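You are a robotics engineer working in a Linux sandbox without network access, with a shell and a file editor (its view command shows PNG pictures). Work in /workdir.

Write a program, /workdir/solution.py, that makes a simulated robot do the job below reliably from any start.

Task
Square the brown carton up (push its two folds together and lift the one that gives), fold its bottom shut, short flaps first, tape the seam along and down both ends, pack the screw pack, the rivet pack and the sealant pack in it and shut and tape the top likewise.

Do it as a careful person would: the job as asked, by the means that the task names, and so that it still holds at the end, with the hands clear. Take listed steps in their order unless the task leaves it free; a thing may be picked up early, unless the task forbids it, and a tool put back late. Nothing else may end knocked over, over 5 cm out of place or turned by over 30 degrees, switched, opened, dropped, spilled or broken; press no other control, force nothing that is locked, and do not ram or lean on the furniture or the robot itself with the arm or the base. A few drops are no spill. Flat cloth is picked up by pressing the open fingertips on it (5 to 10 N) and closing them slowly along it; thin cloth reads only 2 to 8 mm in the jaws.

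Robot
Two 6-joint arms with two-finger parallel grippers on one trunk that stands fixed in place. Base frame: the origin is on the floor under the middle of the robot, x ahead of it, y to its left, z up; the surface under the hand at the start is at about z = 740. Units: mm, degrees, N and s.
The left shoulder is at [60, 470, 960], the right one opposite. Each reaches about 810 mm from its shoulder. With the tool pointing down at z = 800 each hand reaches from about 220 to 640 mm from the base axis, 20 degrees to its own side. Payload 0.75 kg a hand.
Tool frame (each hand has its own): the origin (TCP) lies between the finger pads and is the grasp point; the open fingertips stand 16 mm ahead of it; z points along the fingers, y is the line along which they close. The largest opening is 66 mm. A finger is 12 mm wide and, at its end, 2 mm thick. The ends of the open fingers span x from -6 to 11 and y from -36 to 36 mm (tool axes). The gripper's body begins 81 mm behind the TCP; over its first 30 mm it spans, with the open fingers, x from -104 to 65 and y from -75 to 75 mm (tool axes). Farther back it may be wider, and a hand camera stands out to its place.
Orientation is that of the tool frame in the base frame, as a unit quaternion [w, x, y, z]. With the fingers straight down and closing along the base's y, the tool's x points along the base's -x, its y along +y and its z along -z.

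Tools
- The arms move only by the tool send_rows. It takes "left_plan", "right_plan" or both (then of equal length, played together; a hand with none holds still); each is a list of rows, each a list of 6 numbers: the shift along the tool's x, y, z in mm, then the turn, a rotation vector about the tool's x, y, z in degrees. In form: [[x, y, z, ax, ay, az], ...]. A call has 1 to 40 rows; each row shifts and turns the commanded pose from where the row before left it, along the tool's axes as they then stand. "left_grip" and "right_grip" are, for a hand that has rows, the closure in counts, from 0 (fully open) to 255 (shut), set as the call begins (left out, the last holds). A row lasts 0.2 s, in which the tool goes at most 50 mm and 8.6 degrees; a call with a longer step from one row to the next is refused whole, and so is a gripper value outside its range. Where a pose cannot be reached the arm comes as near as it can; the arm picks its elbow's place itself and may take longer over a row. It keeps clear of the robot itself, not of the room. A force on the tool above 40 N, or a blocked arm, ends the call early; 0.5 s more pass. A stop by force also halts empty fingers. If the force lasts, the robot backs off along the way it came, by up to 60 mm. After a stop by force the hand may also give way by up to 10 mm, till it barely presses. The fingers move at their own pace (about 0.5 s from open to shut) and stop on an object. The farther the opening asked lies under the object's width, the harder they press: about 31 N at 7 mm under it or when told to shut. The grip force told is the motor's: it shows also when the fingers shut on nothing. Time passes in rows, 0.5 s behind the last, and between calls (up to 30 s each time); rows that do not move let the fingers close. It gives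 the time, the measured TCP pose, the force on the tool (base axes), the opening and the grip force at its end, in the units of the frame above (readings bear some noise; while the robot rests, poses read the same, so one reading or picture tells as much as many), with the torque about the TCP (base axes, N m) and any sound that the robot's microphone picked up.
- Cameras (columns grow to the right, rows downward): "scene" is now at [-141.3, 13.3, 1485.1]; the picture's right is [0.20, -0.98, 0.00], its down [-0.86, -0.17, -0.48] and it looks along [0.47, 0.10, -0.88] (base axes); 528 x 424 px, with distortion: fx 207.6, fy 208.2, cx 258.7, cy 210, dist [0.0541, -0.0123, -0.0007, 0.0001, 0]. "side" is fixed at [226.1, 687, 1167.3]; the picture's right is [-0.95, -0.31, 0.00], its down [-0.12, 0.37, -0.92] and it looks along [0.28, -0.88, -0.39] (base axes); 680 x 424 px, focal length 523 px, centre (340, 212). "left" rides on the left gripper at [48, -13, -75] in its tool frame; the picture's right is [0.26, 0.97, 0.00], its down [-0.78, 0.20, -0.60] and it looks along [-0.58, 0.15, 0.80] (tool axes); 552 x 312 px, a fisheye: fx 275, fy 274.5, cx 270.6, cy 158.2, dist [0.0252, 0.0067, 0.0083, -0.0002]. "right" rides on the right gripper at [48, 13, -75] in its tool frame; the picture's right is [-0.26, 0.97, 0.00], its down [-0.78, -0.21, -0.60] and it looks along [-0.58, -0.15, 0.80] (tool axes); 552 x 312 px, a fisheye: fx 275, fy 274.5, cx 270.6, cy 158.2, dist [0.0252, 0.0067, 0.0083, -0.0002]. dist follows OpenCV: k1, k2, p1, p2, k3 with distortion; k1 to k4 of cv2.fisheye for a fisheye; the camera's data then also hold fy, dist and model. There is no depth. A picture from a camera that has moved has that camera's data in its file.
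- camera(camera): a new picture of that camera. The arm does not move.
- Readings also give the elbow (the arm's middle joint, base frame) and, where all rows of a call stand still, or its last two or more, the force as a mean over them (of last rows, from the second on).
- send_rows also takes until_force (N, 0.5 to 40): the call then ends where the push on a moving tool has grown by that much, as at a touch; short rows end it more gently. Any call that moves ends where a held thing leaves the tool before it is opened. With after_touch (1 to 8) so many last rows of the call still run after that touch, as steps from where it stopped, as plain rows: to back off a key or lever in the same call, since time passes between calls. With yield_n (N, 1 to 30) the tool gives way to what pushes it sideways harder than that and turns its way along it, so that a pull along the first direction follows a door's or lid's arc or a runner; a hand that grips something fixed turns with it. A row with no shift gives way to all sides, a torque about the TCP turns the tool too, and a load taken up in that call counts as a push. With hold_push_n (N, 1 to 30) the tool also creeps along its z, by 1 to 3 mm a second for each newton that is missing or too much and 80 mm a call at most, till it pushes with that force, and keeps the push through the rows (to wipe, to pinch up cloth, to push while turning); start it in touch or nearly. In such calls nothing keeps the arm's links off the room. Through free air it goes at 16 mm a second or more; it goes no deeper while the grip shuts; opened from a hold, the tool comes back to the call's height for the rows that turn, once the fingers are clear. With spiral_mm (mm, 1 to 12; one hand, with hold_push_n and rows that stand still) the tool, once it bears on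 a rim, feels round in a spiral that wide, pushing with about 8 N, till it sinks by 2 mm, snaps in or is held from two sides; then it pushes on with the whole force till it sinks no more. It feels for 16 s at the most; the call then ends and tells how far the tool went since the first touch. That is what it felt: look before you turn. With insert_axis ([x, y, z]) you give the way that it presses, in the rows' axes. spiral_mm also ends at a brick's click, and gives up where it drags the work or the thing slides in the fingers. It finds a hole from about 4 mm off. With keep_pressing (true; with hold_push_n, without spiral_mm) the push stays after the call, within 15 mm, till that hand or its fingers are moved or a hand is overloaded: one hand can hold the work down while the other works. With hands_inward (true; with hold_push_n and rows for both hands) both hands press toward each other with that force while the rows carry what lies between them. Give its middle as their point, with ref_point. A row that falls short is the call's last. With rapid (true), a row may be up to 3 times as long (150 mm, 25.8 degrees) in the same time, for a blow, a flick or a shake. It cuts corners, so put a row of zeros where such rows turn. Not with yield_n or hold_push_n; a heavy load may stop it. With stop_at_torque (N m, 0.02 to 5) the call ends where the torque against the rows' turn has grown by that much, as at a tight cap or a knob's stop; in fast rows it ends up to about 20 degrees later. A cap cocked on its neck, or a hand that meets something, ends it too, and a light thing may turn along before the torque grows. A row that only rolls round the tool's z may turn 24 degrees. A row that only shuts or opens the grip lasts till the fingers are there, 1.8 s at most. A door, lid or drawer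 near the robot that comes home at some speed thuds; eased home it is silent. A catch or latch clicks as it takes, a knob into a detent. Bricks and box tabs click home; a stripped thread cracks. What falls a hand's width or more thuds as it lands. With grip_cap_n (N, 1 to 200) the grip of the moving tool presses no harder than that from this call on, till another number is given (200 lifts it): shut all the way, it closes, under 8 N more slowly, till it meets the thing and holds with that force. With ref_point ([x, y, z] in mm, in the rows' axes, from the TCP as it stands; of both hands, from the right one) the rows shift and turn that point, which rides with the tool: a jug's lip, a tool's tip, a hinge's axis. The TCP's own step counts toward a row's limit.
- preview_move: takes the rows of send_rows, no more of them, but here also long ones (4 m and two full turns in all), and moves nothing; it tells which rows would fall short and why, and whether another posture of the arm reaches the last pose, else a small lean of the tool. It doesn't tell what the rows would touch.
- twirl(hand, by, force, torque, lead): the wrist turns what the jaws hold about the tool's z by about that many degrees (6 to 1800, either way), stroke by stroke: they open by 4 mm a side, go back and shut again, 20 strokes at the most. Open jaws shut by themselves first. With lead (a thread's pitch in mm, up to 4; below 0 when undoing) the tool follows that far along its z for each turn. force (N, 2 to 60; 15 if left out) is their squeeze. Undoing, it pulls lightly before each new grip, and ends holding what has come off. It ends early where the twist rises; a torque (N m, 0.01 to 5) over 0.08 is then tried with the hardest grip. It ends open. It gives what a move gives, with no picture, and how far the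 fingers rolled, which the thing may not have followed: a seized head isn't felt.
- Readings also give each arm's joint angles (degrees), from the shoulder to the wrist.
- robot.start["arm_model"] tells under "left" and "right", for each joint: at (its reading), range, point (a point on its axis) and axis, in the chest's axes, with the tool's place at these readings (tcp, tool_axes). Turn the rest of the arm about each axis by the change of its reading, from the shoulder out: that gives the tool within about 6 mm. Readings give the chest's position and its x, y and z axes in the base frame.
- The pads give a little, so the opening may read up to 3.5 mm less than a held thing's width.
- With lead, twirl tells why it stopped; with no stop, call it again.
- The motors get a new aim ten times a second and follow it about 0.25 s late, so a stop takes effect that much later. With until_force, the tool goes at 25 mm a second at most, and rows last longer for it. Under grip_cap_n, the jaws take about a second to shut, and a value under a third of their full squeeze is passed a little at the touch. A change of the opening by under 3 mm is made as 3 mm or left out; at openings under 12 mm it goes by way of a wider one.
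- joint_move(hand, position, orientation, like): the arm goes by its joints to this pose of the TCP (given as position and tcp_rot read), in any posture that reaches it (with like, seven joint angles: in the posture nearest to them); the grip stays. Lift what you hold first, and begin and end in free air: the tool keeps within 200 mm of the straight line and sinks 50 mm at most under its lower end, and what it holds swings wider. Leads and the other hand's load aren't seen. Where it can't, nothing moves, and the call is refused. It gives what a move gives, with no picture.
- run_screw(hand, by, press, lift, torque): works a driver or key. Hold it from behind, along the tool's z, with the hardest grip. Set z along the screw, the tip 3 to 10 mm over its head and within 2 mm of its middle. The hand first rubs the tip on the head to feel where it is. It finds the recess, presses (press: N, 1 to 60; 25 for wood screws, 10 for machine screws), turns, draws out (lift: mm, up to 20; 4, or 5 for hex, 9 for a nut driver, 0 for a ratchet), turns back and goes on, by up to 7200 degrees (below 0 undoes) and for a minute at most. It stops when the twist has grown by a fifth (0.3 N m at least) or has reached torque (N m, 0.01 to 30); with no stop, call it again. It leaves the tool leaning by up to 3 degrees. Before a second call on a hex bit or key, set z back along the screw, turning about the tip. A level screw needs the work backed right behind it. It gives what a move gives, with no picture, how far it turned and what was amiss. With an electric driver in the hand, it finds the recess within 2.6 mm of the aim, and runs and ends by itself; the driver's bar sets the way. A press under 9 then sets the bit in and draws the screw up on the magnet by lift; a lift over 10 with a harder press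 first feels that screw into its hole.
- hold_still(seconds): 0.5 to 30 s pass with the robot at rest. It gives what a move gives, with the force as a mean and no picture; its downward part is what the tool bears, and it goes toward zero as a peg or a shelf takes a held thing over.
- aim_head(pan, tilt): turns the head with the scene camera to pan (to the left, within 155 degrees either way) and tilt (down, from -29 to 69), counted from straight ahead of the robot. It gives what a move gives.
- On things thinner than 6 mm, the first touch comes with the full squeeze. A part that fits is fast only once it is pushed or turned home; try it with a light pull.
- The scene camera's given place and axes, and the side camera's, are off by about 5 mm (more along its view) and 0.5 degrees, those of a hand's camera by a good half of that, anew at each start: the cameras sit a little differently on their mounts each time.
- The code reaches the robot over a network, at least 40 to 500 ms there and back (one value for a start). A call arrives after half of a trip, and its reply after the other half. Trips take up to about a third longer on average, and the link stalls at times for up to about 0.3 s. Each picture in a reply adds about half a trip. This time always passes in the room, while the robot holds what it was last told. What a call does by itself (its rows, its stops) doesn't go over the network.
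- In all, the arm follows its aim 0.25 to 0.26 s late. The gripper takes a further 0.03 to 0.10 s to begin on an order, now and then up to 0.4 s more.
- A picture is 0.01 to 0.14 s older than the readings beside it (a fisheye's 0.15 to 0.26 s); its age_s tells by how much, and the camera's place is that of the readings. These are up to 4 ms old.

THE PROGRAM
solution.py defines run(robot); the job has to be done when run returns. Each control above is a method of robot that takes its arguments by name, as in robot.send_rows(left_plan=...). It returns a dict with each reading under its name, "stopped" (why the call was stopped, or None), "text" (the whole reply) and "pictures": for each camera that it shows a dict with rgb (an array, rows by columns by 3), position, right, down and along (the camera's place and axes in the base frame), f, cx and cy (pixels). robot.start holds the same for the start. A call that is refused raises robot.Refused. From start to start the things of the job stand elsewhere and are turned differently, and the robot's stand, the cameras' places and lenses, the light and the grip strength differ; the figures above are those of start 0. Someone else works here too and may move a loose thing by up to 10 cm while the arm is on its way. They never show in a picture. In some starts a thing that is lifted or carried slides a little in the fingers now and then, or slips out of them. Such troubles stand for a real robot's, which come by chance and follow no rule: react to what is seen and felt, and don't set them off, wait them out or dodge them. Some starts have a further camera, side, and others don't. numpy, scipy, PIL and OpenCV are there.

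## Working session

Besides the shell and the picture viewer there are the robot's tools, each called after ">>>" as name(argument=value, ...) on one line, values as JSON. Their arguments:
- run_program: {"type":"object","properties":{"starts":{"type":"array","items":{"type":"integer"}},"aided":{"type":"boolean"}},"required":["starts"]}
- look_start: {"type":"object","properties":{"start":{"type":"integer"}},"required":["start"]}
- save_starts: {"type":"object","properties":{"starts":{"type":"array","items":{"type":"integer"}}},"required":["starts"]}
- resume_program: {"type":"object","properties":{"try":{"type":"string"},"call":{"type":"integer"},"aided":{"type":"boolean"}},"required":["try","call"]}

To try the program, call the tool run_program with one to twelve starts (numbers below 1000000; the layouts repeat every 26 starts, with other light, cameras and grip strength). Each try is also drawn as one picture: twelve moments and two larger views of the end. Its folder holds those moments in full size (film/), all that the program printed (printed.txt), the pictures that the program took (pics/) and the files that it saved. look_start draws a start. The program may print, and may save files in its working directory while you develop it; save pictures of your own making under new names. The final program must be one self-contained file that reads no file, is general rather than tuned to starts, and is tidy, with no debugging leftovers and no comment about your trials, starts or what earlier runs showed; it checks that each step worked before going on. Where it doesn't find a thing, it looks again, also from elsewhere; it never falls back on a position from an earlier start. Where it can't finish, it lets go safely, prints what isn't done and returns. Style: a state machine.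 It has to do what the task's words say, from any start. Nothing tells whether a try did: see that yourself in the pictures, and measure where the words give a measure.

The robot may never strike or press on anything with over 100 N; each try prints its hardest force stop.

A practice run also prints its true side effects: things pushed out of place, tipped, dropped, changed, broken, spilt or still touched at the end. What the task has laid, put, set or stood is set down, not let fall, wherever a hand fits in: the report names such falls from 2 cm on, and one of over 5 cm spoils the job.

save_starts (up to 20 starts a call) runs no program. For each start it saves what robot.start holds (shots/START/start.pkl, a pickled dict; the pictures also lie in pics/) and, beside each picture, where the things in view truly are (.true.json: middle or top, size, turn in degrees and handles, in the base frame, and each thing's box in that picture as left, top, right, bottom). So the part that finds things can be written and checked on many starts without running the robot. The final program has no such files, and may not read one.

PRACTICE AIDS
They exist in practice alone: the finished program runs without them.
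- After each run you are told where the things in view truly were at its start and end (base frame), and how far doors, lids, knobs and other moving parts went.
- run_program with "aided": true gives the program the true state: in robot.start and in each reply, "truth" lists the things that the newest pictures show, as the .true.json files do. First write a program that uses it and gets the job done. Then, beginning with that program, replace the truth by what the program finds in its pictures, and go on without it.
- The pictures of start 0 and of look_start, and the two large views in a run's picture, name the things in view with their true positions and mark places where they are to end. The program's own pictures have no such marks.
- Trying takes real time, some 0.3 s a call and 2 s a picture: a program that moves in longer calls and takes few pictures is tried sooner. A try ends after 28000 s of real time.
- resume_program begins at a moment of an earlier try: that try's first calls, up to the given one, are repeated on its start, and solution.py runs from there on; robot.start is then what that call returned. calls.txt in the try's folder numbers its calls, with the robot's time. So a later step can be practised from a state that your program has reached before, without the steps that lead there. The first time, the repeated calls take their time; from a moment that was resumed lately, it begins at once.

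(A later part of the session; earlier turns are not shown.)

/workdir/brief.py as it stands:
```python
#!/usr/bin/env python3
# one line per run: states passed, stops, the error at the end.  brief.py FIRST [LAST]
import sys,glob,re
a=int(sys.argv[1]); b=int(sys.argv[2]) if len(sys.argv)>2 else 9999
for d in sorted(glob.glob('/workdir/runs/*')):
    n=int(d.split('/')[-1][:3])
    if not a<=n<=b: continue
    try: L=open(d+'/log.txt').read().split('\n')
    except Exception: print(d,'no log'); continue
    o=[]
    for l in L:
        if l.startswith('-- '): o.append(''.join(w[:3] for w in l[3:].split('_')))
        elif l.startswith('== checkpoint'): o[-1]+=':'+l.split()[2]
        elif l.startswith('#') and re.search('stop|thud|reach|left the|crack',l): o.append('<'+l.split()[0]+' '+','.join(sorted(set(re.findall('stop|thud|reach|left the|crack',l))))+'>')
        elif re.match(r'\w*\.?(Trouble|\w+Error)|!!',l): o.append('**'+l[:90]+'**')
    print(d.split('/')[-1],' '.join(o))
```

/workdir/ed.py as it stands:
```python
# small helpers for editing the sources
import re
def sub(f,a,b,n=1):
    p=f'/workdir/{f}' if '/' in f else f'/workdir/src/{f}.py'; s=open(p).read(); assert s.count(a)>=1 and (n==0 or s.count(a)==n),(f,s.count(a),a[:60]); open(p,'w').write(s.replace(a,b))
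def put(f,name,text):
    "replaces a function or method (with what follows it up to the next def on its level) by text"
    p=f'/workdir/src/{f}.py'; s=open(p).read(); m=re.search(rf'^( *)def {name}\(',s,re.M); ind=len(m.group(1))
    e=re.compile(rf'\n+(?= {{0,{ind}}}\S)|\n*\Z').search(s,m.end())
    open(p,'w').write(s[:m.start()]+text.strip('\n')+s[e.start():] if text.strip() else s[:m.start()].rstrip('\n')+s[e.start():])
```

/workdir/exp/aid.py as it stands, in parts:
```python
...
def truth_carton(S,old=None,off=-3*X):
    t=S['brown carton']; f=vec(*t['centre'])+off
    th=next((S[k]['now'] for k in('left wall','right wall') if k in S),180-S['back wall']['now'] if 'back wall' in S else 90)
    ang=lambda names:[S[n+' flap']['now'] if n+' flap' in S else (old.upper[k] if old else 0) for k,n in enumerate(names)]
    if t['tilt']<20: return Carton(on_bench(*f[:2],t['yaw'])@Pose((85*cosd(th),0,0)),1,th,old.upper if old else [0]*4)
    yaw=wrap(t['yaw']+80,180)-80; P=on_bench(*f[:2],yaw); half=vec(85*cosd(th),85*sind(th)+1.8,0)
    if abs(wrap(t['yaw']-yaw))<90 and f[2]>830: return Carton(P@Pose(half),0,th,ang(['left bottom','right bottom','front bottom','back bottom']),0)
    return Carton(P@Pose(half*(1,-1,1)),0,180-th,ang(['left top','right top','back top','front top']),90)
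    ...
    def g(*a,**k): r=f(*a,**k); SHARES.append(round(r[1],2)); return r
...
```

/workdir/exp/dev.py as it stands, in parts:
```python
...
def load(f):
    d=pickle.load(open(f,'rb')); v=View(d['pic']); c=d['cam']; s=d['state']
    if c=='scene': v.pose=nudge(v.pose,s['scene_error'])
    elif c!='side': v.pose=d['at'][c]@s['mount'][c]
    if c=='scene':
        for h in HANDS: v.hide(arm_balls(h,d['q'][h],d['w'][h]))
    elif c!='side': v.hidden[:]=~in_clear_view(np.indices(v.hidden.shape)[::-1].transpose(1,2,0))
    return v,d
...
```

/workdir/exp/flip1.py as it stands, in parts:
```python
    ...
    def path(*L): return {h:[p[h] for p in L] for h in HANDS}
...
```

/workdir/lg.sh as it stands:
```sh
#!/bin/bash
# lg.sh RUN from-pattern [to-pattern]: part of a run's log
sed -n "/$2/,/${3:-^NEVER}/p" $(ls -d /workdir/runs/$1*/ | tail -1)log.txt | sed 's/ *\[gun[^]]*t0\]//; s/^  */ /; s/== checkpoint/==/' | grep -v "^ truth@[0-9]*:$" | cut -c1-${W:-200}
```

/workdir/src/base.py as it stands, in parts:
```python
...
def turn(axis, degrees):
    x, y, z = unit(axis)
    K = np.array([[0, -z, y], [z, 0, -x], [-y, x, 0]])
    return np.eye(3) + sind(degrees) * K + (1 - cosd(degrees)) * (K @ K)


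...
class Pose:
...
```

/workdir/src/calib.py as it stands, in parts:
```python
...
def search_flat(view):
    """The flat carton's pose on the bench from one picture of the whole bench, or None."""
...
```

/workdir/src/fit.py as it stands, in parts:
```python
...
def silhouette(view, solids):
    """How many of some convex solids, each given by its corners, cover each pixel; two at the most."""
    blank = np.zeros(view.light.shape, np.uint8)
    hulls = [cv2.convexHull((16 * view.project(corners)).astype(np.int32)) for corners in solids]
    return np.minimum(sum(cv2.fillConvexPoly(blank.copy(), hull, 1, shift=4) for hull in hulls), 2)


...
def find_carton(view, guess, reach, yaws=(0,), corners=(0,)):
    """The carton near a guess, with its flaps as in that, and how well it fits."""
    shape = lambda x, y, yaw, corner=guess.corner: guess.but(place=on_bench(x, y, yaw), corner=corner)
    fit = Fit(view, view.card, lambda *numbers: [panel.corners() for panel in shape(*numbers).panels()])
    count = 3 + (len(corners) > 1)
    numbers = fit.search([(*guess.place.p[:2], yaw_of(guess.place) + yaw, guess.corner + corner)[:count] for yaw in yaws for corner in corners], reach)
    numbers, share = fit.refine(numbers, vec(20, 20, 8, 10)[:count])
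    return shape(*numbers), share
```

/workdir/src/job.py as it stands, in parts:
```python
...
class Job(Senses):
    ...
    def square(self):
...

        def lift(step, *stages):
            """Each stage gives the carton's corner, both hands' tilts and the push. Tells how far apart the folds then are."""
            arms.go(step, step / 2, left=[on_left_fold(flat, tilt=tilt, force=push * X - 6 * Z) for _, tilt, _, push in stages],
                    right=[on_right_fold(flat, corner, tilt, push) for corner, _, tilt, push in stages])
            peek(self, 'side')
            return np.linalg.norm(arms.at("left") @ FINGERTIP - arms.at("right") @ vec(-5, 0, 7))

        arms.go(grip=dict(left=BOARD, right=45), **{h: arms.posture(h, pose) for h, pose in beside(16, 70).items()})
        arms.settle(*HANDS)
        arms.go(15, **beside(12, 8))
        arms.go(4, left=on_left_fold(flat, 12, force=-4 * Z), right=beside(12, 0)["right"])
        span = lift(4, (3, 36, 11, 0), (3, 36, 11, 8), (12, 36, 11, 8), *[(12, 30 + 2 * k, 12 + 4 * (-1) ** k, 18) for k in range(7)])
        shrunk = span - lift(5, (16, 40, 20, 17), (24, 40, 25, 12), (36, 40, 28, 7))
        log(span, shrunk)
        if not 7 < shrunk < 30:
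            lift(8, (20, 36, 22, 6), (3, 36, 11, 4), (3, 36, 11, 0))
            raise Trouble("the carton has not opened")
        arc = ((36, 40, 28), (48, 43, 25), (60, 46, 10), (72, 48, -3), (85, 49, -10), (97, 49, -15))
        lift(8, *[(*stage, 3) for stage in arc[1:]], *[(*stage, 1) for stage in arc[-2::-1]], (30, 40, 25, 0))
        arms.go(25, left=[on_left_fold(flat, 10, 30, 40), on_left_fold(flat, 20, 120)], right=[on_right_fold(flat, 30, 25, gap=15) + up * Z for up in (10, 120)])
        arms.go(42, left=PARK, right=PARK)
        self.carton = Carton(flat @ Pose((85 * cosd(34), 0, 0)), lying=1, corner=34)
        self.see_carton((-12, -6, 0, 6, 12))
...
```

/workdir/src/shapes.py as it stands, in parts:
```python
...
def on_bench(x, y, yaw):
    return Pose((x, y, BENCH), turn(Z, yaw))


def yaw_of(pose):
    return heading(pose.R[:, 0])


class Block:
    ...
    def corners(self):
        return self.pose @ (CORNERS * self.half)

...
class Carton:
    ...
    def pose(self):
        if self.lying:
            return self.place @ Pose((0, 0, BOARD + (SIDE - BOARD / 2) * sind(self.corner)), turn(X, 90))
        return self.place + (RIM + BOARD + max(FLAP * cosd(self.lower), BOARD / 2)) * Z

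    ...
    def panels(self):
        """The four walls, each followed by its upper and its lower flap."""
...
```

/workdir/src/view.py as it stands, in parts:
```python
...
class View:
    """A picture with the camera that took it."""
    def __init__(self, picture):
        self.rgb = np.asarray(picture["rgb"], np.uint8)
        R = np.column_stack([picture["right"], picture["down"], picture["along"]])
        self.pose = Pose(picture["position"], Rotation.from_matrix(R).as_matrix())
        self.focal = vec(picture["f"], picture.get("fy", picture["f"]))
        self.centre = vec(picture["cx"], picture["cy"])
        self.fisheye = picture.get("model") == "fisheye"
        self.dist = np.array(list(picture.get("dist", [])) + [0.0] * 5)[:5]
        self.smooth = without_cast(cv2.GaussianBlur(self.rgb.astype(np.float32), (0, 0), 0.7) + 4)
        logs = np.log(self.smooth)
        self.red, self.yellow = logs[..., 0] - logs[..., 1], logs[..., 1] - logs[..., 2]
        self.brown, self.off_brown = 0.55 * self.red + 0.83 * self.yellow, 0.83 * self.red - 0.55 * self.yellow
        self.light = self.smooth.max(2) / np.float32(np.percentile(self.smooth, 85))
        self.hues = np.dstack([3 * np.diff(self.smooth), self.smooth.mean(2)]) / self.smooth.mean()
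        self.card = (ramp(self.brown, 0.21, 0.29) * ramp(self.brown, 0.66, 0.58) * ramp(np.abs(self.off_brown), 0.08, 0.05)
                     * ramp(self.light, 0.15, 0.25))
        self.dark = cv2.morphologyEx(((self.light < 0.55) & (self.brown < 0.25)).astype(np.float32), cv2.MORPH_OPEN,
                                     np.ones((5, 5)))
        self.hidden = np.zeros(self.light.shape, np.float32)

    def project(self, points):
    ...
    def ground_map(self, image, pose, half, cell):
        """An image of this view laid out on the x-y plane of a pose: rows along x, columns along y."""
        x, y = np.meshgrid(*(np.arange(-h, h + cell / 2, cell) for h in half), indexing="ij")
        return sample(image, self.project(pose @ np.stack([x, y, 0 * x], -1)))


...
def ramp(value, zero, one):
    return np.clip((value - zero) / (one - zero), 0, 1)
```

>>> resume_program(try="070_start31", call=124, aided=true)

```text
start 31: the program ran to its end; ended at 318 s after 27 calls; force stops 0; side effects: parcel screws is still touched; parcel rivets is still touched; parcel sealant is still touched; picture: runs/084_start31/film.png
truly, at the start (base frame, mm): brown carton middle [507.0, -209.0, 742.0], turned -95.0 degrees; screw pack middle [311.0, 74.0, 760.0], turned 59.0 degrees; brown carton inside top [462.0, -205.0, 828.0], turned -95.0 degrees; rivet pack middle [382.0, 189.0, 758.0], turned -88.0 degrees; sealant pack middle [483.0, 64.0, 757.0], turned -86.0 degrees; brown carton left bottom flap middle [420.0, -166.0, 749.0], turned to 0.0 degrees (shut 90.0, open 0.0); brown carton front bottom flap middle [413.0, -201.0, 742.0], turned to 0.0 degrees (shut 90.0, open 0.0); brown carton left wall middle [510.0, -174.0, 749.0], turned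 to 2.0 degrees (shut 90.0, open 0.0); brown carton back bottom flap middle [399.0, -370.0, 752.0], turned to 0.0 degrees (shut 90.0, open 0.0); brown carton back wall middle [493.0, -378.0, 752.0], turned to 178.0 degrees (shut 90.0, open 0.0); brown carton right bottom flap middle [400.0, -406.0, 745.0], turned to -0.0 degrees (shut 90.0, open 0.0); brown carton left top flap middle [599.0, -181.0, 749.0], turned to 0.0 degrees (shut 90.0, open 0.0); brown carton front top flap middle [600.0, -216.0, 742.0], turned to 0.0 degrees (shut 90.0, open 0.0); brown carton back top flap middle [586.0, -386.0, 752.0], turned to 0.0 degrees (shut 90.0, open 0.0); carton leaflet middle [744.0, -62.0, 873.0], turned -72.0 degrees; red tape gun middle [459.0, -568.0, 769.0], turned 3.0 degrees
truly, at the end (base frame, mm): brown carton middle [341.0, -145.0, 876.0], turned -75.0 degrees; screw pack middle [77.0, -90.0, 853.0], turned 89.0 degrees; brown carton inside top [425.0, -123.0, 921.0], turned -75.0 degrees; rivet pack middle [81.0, 1.0, 851.0], turned -90.0 degrees; sealant pack middle [83.0, 90.0, 850.0], turned -90.0 degrees; brown carton right bottom flap middle [447.0, -302.0, 966.0], turned to -0.0 degrees (shut 90.0, open 0.0); brown carton back bottom flap middle [494.0, -225.0, 970.0], turned to 0.6 degrees (shut 90.0, open 0.0); brown carton right wall middle [447.0, -302.0, 876.0], turned to 46.8 degrees (shut 90.0, open 0.0); brown carton front bottom flap middle [341.0, -145.0, 970.0], turned to 0.2 degrees (shut 90.0, open 0.0); brown carton back wall middle [494.0, -225.0, 876.0], turned to 133.2 degrees (shut 90.0, open 0.0); brown carton right top flap middle [447.0, -302.0, 787.0], turned to 0.3 degrees (shut 90.0, open 0.0); red tape gun middle [459.0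, -568.0, 769.0], turned 3.0 degrees
truly, parts that move: brown carton left bottom flap turns from 90 (shut) to 0 (open) degrees: 0 at the start, 0 to 0 on the way, 0 at the end; brown carton front bottom flap turns from 90 (shut) to 0 (open) degrees: 0 at the start, 0 to 0.2 on the way, 0.2 at the end; brown carton left wall turns from 90 (shut) to 0 (open) degrees: 2 at the start, 2 to 57.6 on the way, 46.8 at the end; brown carton back bottom flap turns from 90 (shut) to 0 (open) degrees: 0 at the start, -7.4 to 0.6 on the way, 0.6 at the end; brown carton back wall turns from 90 (shut) to 0 (open) degrees: 178 at the start, 122.4 to 178 on the way, 133.2 at the end; brown carton right bottom flap turns from 90 (shut) to 0 (open) degrees: -0 at the start, -0 to -0 on the way, -0 at the end; brown carton left top flap turns from 90 (shut) to 0 (open) degrees: 0 at the start, -0.1 to 0 on the way, -0.1 at the end; brown carton front top flap turns from 90 (shut) to 0 (open) degrees: 0 at the start, 0 to 1.4 on the way, 1.4 at the end
```

```bash
cd /workdir && ./brief.py 84; W=150 ./lg.sh 084 '-- square' '-- stand' | tail -14
```

```text
084_start31 squ:138 sta **!! dev.Trouble: the carton is not as it should be**
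#127 t254 L[408 47 755] e[-2 2 -1] a0 F[-4 6 8] w2 R[494 -401 764] e[0 0 3] a0 F[2 0 2] w44
#128 t263 L[409 31 754] e[-3 -3 0] a1 F[-1 14 5] w0 R[487 -386 787] e[-4 1 1] a1 F[-2 -17 3] w45
 truth@129: [carton 434 -99 742 y-79 t0] lw=11
#130 t268 L[409 32 754] e[-3 -2 -1] a0 F[-2 6 5] w1 R[485 -368 842] e[-1 -7 -3] a1 F[1 -8 -1] w45
 truth@131: [carton 435 -99 742 y-78 t0] lw=32
408.57505366603124 7.845117981168812
#133 t280 L[409 33 754] e[-4 -1 -1] a1 F[-4 4 6] w2 R[488 -370 833] e[0 0 1] a1 F[0 0 1] w44
 truth@134: [carton 442 -97 742 y-79 t0] lw=29
#135 t283 L[405 51 873] e[-4 -1 -3] a0 F[0 1 -4] w3 R[489 -385 957] e[-2 -3 -3] a1 F[-1 1 -3] w44
#136 t287 L[372 467 1176] e[-2 -3 2] a0 F[-1 -1 -4] w3 R[373 -471 1176] e[-1 -1 1] a0 F[0 -1 -2] w44
 truth@137: [carton 442 -97 742 y-79 t0]
 carton [449 -169] y-79 c29 moved [1 1 0] fit 0.98 err [-3 -3 0 0]
== 138 after square
-- stand
```

```bash
cd /workdir && W=150 ./lg.sh 084 '-- stand' | tail -12; ls runs/084*/p*scene.png; python3 - <<'E'
import sys; sys.path.insert(0,'exp')
from aid import *
import glob
f=sorted(glob.glob('runs/084*/p*scene.pkl'))[-2]
v,d=load(f); g=d['state']['carton']
print(g.place.p,yaw_of(g.place),g.corner)
im=cv2.resize(v.rgb[:,:,::-1],None,fx=4,fy=4,interpolation=cv2.INTER_CUBIC)
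for reach,yaws in ((40,(-4,0,4)),(130,range(-24,25,6))):
    c,s=find_carton(v,g,reach,yaws,(-8,0,8,16,24)); print(c.place.p,yaw_of(c.place),c.corner,s)
T=truth_carton(d['truth'],g); print(T.place.p,yaw_of(T.place),T.corner)
for p in c.panels(): cv2.polylines(im,[cv2.convexHull((4*v.project(p.corners())+1.5).astype(np.int32))],True,(0,255,0),1)
m=cv2.resize((v.card*255).astype(np.uint8),None,fx=4,fy=4)
u=v.project(c.pose().p)*4; sl=np.s_[int(u[1])-240:int(u[1])+240,int(u[0])-330:int(u[0])+330]
cv2.imwrite('v/a.png',np.hstack([im[sl],cv2.cvtColor(m,8)[sl]]))
E
```

```text
#142 t300 R[380 -248 825] e[-1 1 1] a0 F[-2 -2 4] w50
 truth@143: [carton 442 -97 742 y-79 t0] lw=28
#144 t302 R[382 -247 826] e[1 1 1] a1 F[-1 -2 3] w3
 truth@145: Kbf=-7 [carton 441 -93 745 y-80 t2] lw=23
#146 t308 R[482 -204 977] e[-1 0 1] a0 F[-8 -4 -4] w3
#147 t310 R[486 -207 962] e[4 -2 3] a1 F[4 1 7] w3
#148 t311 R[485 -208 959] e[2 -4 0] a0 F[-3 -1 0] w40
#149 t316 R[375 -468 1176] e[1 2 1] a0 F[4 0 4] w40
 truth@150: [carton 341 -145 876 y-75 t90] rw=47
File "/workdir/src/job.py", line 141, in stand File "/workdir/src/senses.py", line 86, in see_carton
!! dev.Trouble: the carton is not as it should be
 truth@151: [carton 341 -145 876 y-75 t90] rw=47
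runs/084_start31/p129_scene.png
runs/084_start31/p131_scene.png
runs/084_start31/p134_scene.png
runs/084_start31/p137_scene.png
runs/084_start31/p141_scene.png
runs/084_start31/p143_scene.png
runs/084_start31/p145_scene.png
runs/084_start31/p150_scene.png
runs/084_start31/p151_scene.png
[ 415.2 -164.3  740. ] -75.0 38.538207967132756
[ 477.6 -191.3  740. ] -79.13470428156153 44.46320659370866 0.3161764705882353
[ 512.8 -243.5  740. ] -65.22841120287646 40.21421438754221 0.36129032258064514
[ 414.6 -184.7  740. ] -75.0 46.8
```

View /workdir/v/a.png

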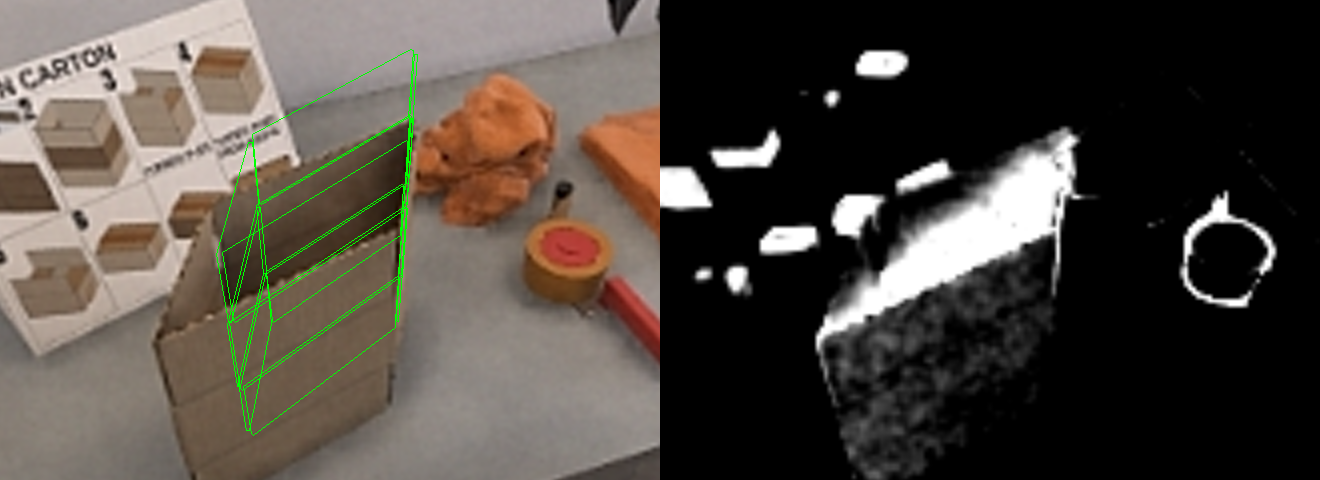

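```bash
cd /workdir && cat > exp/colstat.py <<'E'
import sys; sys.path.insert(0,'/workdir/exp')
from aid import *
import glob
np.set_printoptions(precision=2)
for r in sys.argv[1:]:
  for f in sorted(glob.glob(f'/workdir/runs/{r}*/p*scene.pkl')):
    try: v,d=load(f); S=d['truth']; T=truth_carton(S,d['state']['carton'])
    except Exception as e: continue
    if T.lying or v.hidden.mean()>0.5: continue
    m=silhouette(v,[p.corners() for p in T.panels()])>0; m=m.astype(np.uint8)
    ins=(cv2.erode(m,np.ones((7,7)))>0)&(v.hidden==0); out=(cv2.dilate(m,np.ones((25,25)))>0)&(cv2.dilate(m,np.ones((9,9)))==0)&(v.hidden==0)
    if ins.sum()<0.6*m.sum(): continue
    print(f[14:31],'in',np.percentile(v.brown[ins],(3,20,50,97)),np.percentile(v.off_brown[ins],(3,97)),'out',np.percentile(v.brown[out],(20,50,75)))
E
python3 exp/colstat.py 084 070 066 067 068 064 | awk '{k=substr($1,1,11); if(c[k]++<3)print}'; python3 - <<'E'
import sys; sys.path.insert(0,'/workdir/exp')
from aid import *
import glob
o=[]
for d in sorted(glob.glob('/workdir/shots/*/start.pkl')):
    s=pickle.load(open(d,'rb')); v=View(s['pictures']['scene']); f=search_flat(v)
    if f is None: o.append('none'); continue
    b=v.ground_map(v.brown,f@Pose((85,0,10)),(180,110),5); g=v.ground_map(v.brown,on_bench(450,-150,0),(150,500),10); g=g[(g!=0)]
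    o.append(f"{d.split('/')[-2]}:{np.median(b):.2f}/{np.percentile(g,30):.2f}")
print(*o)
E
```

```text
084_start31/p150_ in [0.2  0.21 0.22 0.43] [-0.02  0.04] out [0.01 0.02 0.05]
084_start31/p151_ in [0.2  0.21 0.22 0.43] [-0.02  0.04] out [0.01 0.02 0.05]
070_start28/p143_ in [0.18 0.19 0.21 0.45] [-0.01  0.04] out [-0.02  0.01  0.03]
070_start28/p144_ in [0.18 0.19 0.21 0.45] [-0.01  0.05] out [-0.02  0.01  0.03]
070_start34/p142_ in [0.26 0.29 0.3  0.42] [-0.02  0.04] out [-0.01 -0.    0.03]
070_start34/p152_ in [0.26 0.29 0.3  0.44] [-0.02  0.04] out [-0.01  0.    0.04]
070_start34/p159_ in [0.26 0.29 0.31 0.42] [-0.02  0.03] out [-0.01 -0.    0.04]
066_start26/p137_ in [0.24 0.29 0.3  0.48] [-0.01  0.02] out [-0.    0.03  0.05]
066_start26/p149_ in [0.27 0.29 0.31 0.51] [-0.02  0.03] out [-0.    0.02  0.05]
066_start26/p154_ in [0.28 0.3  0.31 0.47] [-0.02  0.01] out [-0.01 -0.    0.04]
066_start30/p131_ in [0.22 0.24 0.26 0.46] [-0.01  0.02] out [0.   0.03 0.06]
066_start33/p254_ in [0.23 0.25 0.27 0.46] [-0.02  0.04] out [0.   0.02 0.05]
066_start33/p255_ in [0.23 0.26 0.27 0.45] [-0.02  0.05] out [0.   0.02 0.05]
067_start26/p142_ in [0.25 0.29 0.3  0.47] [-0.01  0.02] out [-0.01  0.02  0.04]
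067_start26/p148_ in [0.27 0.3  0.31 0.45] [-0.02  0.01] out [-0.02 -0.01  0.02]
067_start26/p150_ in [0.28 0.29 0.3  0.49] [-0.01  0.02] out [-0.01  0.01  0.04]
068_start26/p148_ in [0.26 0.29 0.31 0.45] [-0.02  0.01] out [-0.01  0.    0.07]
068_start26/p150_ in [0.27 0.29 0.3  0.48] [-0.01  0.02] out [-0.01  0.02  0.04]
068_start26/p152_ in [0.27 0.29 0.3  0.49] [-0.01  0.02] out [-0.    0.03  0.05]
064_start75/p175_ in [0.27 0.28 0.35 0.39] [-0.01  0.02] out [-0.02  0.    0.01]
064_start75/p188_ in [0.27 0.28 0.34 0.39] [-0.    0.02] out [-0.02  0.    0.01]
064_start75/p191_ in [0.27 0.28 0.35 0.4 ] [-0.01  0.02] out [-0.02  0.    0.01]
0:0.35/-0.01 1:0.35/-0.01 10:0.37/-0.00 101:0.37/0.02 11:0.36/-0.01 12:0.35/-0.00 127:0.37/0.01 13:0.37/0.00 14:0.37/0.00 15:0.38/-0.00 153:0.39/0.03 16:0.37/0.02 17:0.37/0.00 179:0.38/0.02 18:0.37/0.01 19:0.41/0.04 2:0.39/0.02 20:0.37/0.01 21:0.37/0.01 22:0.37/-0.00 23:0.38/0.03 24:0.37/0.01 25:0.38/0.02 3:0.34/-0.02 4:0.39/0.02 49:0.38/0.03 5:0.39/0.01 6:0.38/-0.02 7:0.38/0.04 75:0.36/0.01 8:0.37/-0.00 9:0.37/0.02
```

```bash
cd /workdir && python3 - <<'E'
from ed import *
sub('view','''        self.card = (ramp(self.brown, 0.21, 0.29) * ramp(self.brown, 0.66, 0.58) * ramp(np.abs(self.off_brown), 0.08, 0.05)
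                     * ramp(self.light, 0.15, 0.25))
''','''        brownish = ramp(self.brown, 0.66, 0.58) * ramp(np.abs(self.off_brown), 0.08, 0.05) * ramp(self.light, 0.15, 0.25)
        self.card, self.card_in_glare = brownish * ramp(self.brown, 0.21, 0.29), brownish * ramp(self.brown, 0.11, 0.17)
''')
sub('fit','Fit(view, view.card,','Fit(view, view.card_in_glare,')
sub('job','grip=dict(left=BOARD, right=45)','grip=dict(left=4.5, right=45)')
sub('job','if not 7 < shrunk < 30','if not 1 < shrunk < 25')
E
cat > exp/evalcarton.py <<'E'
import sys; sys.path.insert(0,'/workdir/exp')
from aid import *
import glob
from multiprocessing import Pool
def one(f):
    try: v,d=load(f); S=d['truth']; T=truth_carton(S,d['state']['carton'])
    except Exception as e: return
    if T.corner<15 or 4<S['brown carton']['tilt']<87 or d['state']['carton'] is None: return
    if T.lying and d['state']['carton'].upper[0]>80: T.upper[:]=90
    m=silhouette(v,[p.corners() for p in T.panels()])>0
    if v.hidden[m].mean()>0.45: return
    r=np.random.default_rng(1); g=T.but(place=T.place@Pose((*r.uniform(-20,20,2),0),turn(Z,r.uniform(-3,3))))
    o=[]
    for mask in (v.card,v.card_in_glare):
        v.card_in_glare=mask; c,s=find_carton(v,g,40,(-4,0,4)); e=T.place.inv()@c.place; o+=[np.hypot(*e.p[:2]),abs(yaw_of(e)),s]
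    return f[14:31],o
if __name__=='__main__':
    F=[f for r in sys.argv[1:] for f in sorted(glob.glob(f'/workdir/runs/{r}*/p*scene.pkl'))]
    R=[r for r in Pool(4).map(one,F) if r]; A=np.array([r[1] for r in R]); np.set_printoptions(precision=2)
    print(len(R)); print(np.percentile(A,(0,10,50,90,100),axis=0))
    for n,o in R:
        if o[3]>8 or o[4]>2 or o[5]<0.8: print(n,np.array(o))
E
nproc; time python3 exp/evalcarton.py 084 070 066 067 068 069 064 065 | head -30
```

```text
2
115
[[  0.17   0.     0.12   0.17   0.     0.56]
 [  0.54   0.07   0.83   0.51   0.05   0.84]
 [  1.55   0.33   0.91   1.58   0.32   0.92]
 [  4.66   0.76   0.97   4.61   0.66   0.98]
 [105.85   9.5    1.     7.22   4.51   1.  ]]
084_start31/p150_ [57.66  5.19  0.31  5.18  0.36  0.77]
084_start31/p151_ [58.78  5.27  0.31  4.51  0.04  0.69]
069_start26/p190_ [1.56 1.89 0.64 7.22 4.51 0.56]
064_start75/p211_ [2.75 0.4  0.78 2.87 0.5  0.79]
064_start75/p364_ [2.6  0.03 0.65 2.58 0.02 0.68]
064_start75/p366_ [2.81 0.53 0.69 2.96 0.41 0.71]
real	0m22.142s
user	0m40.226s
sys	0m1.267s
```

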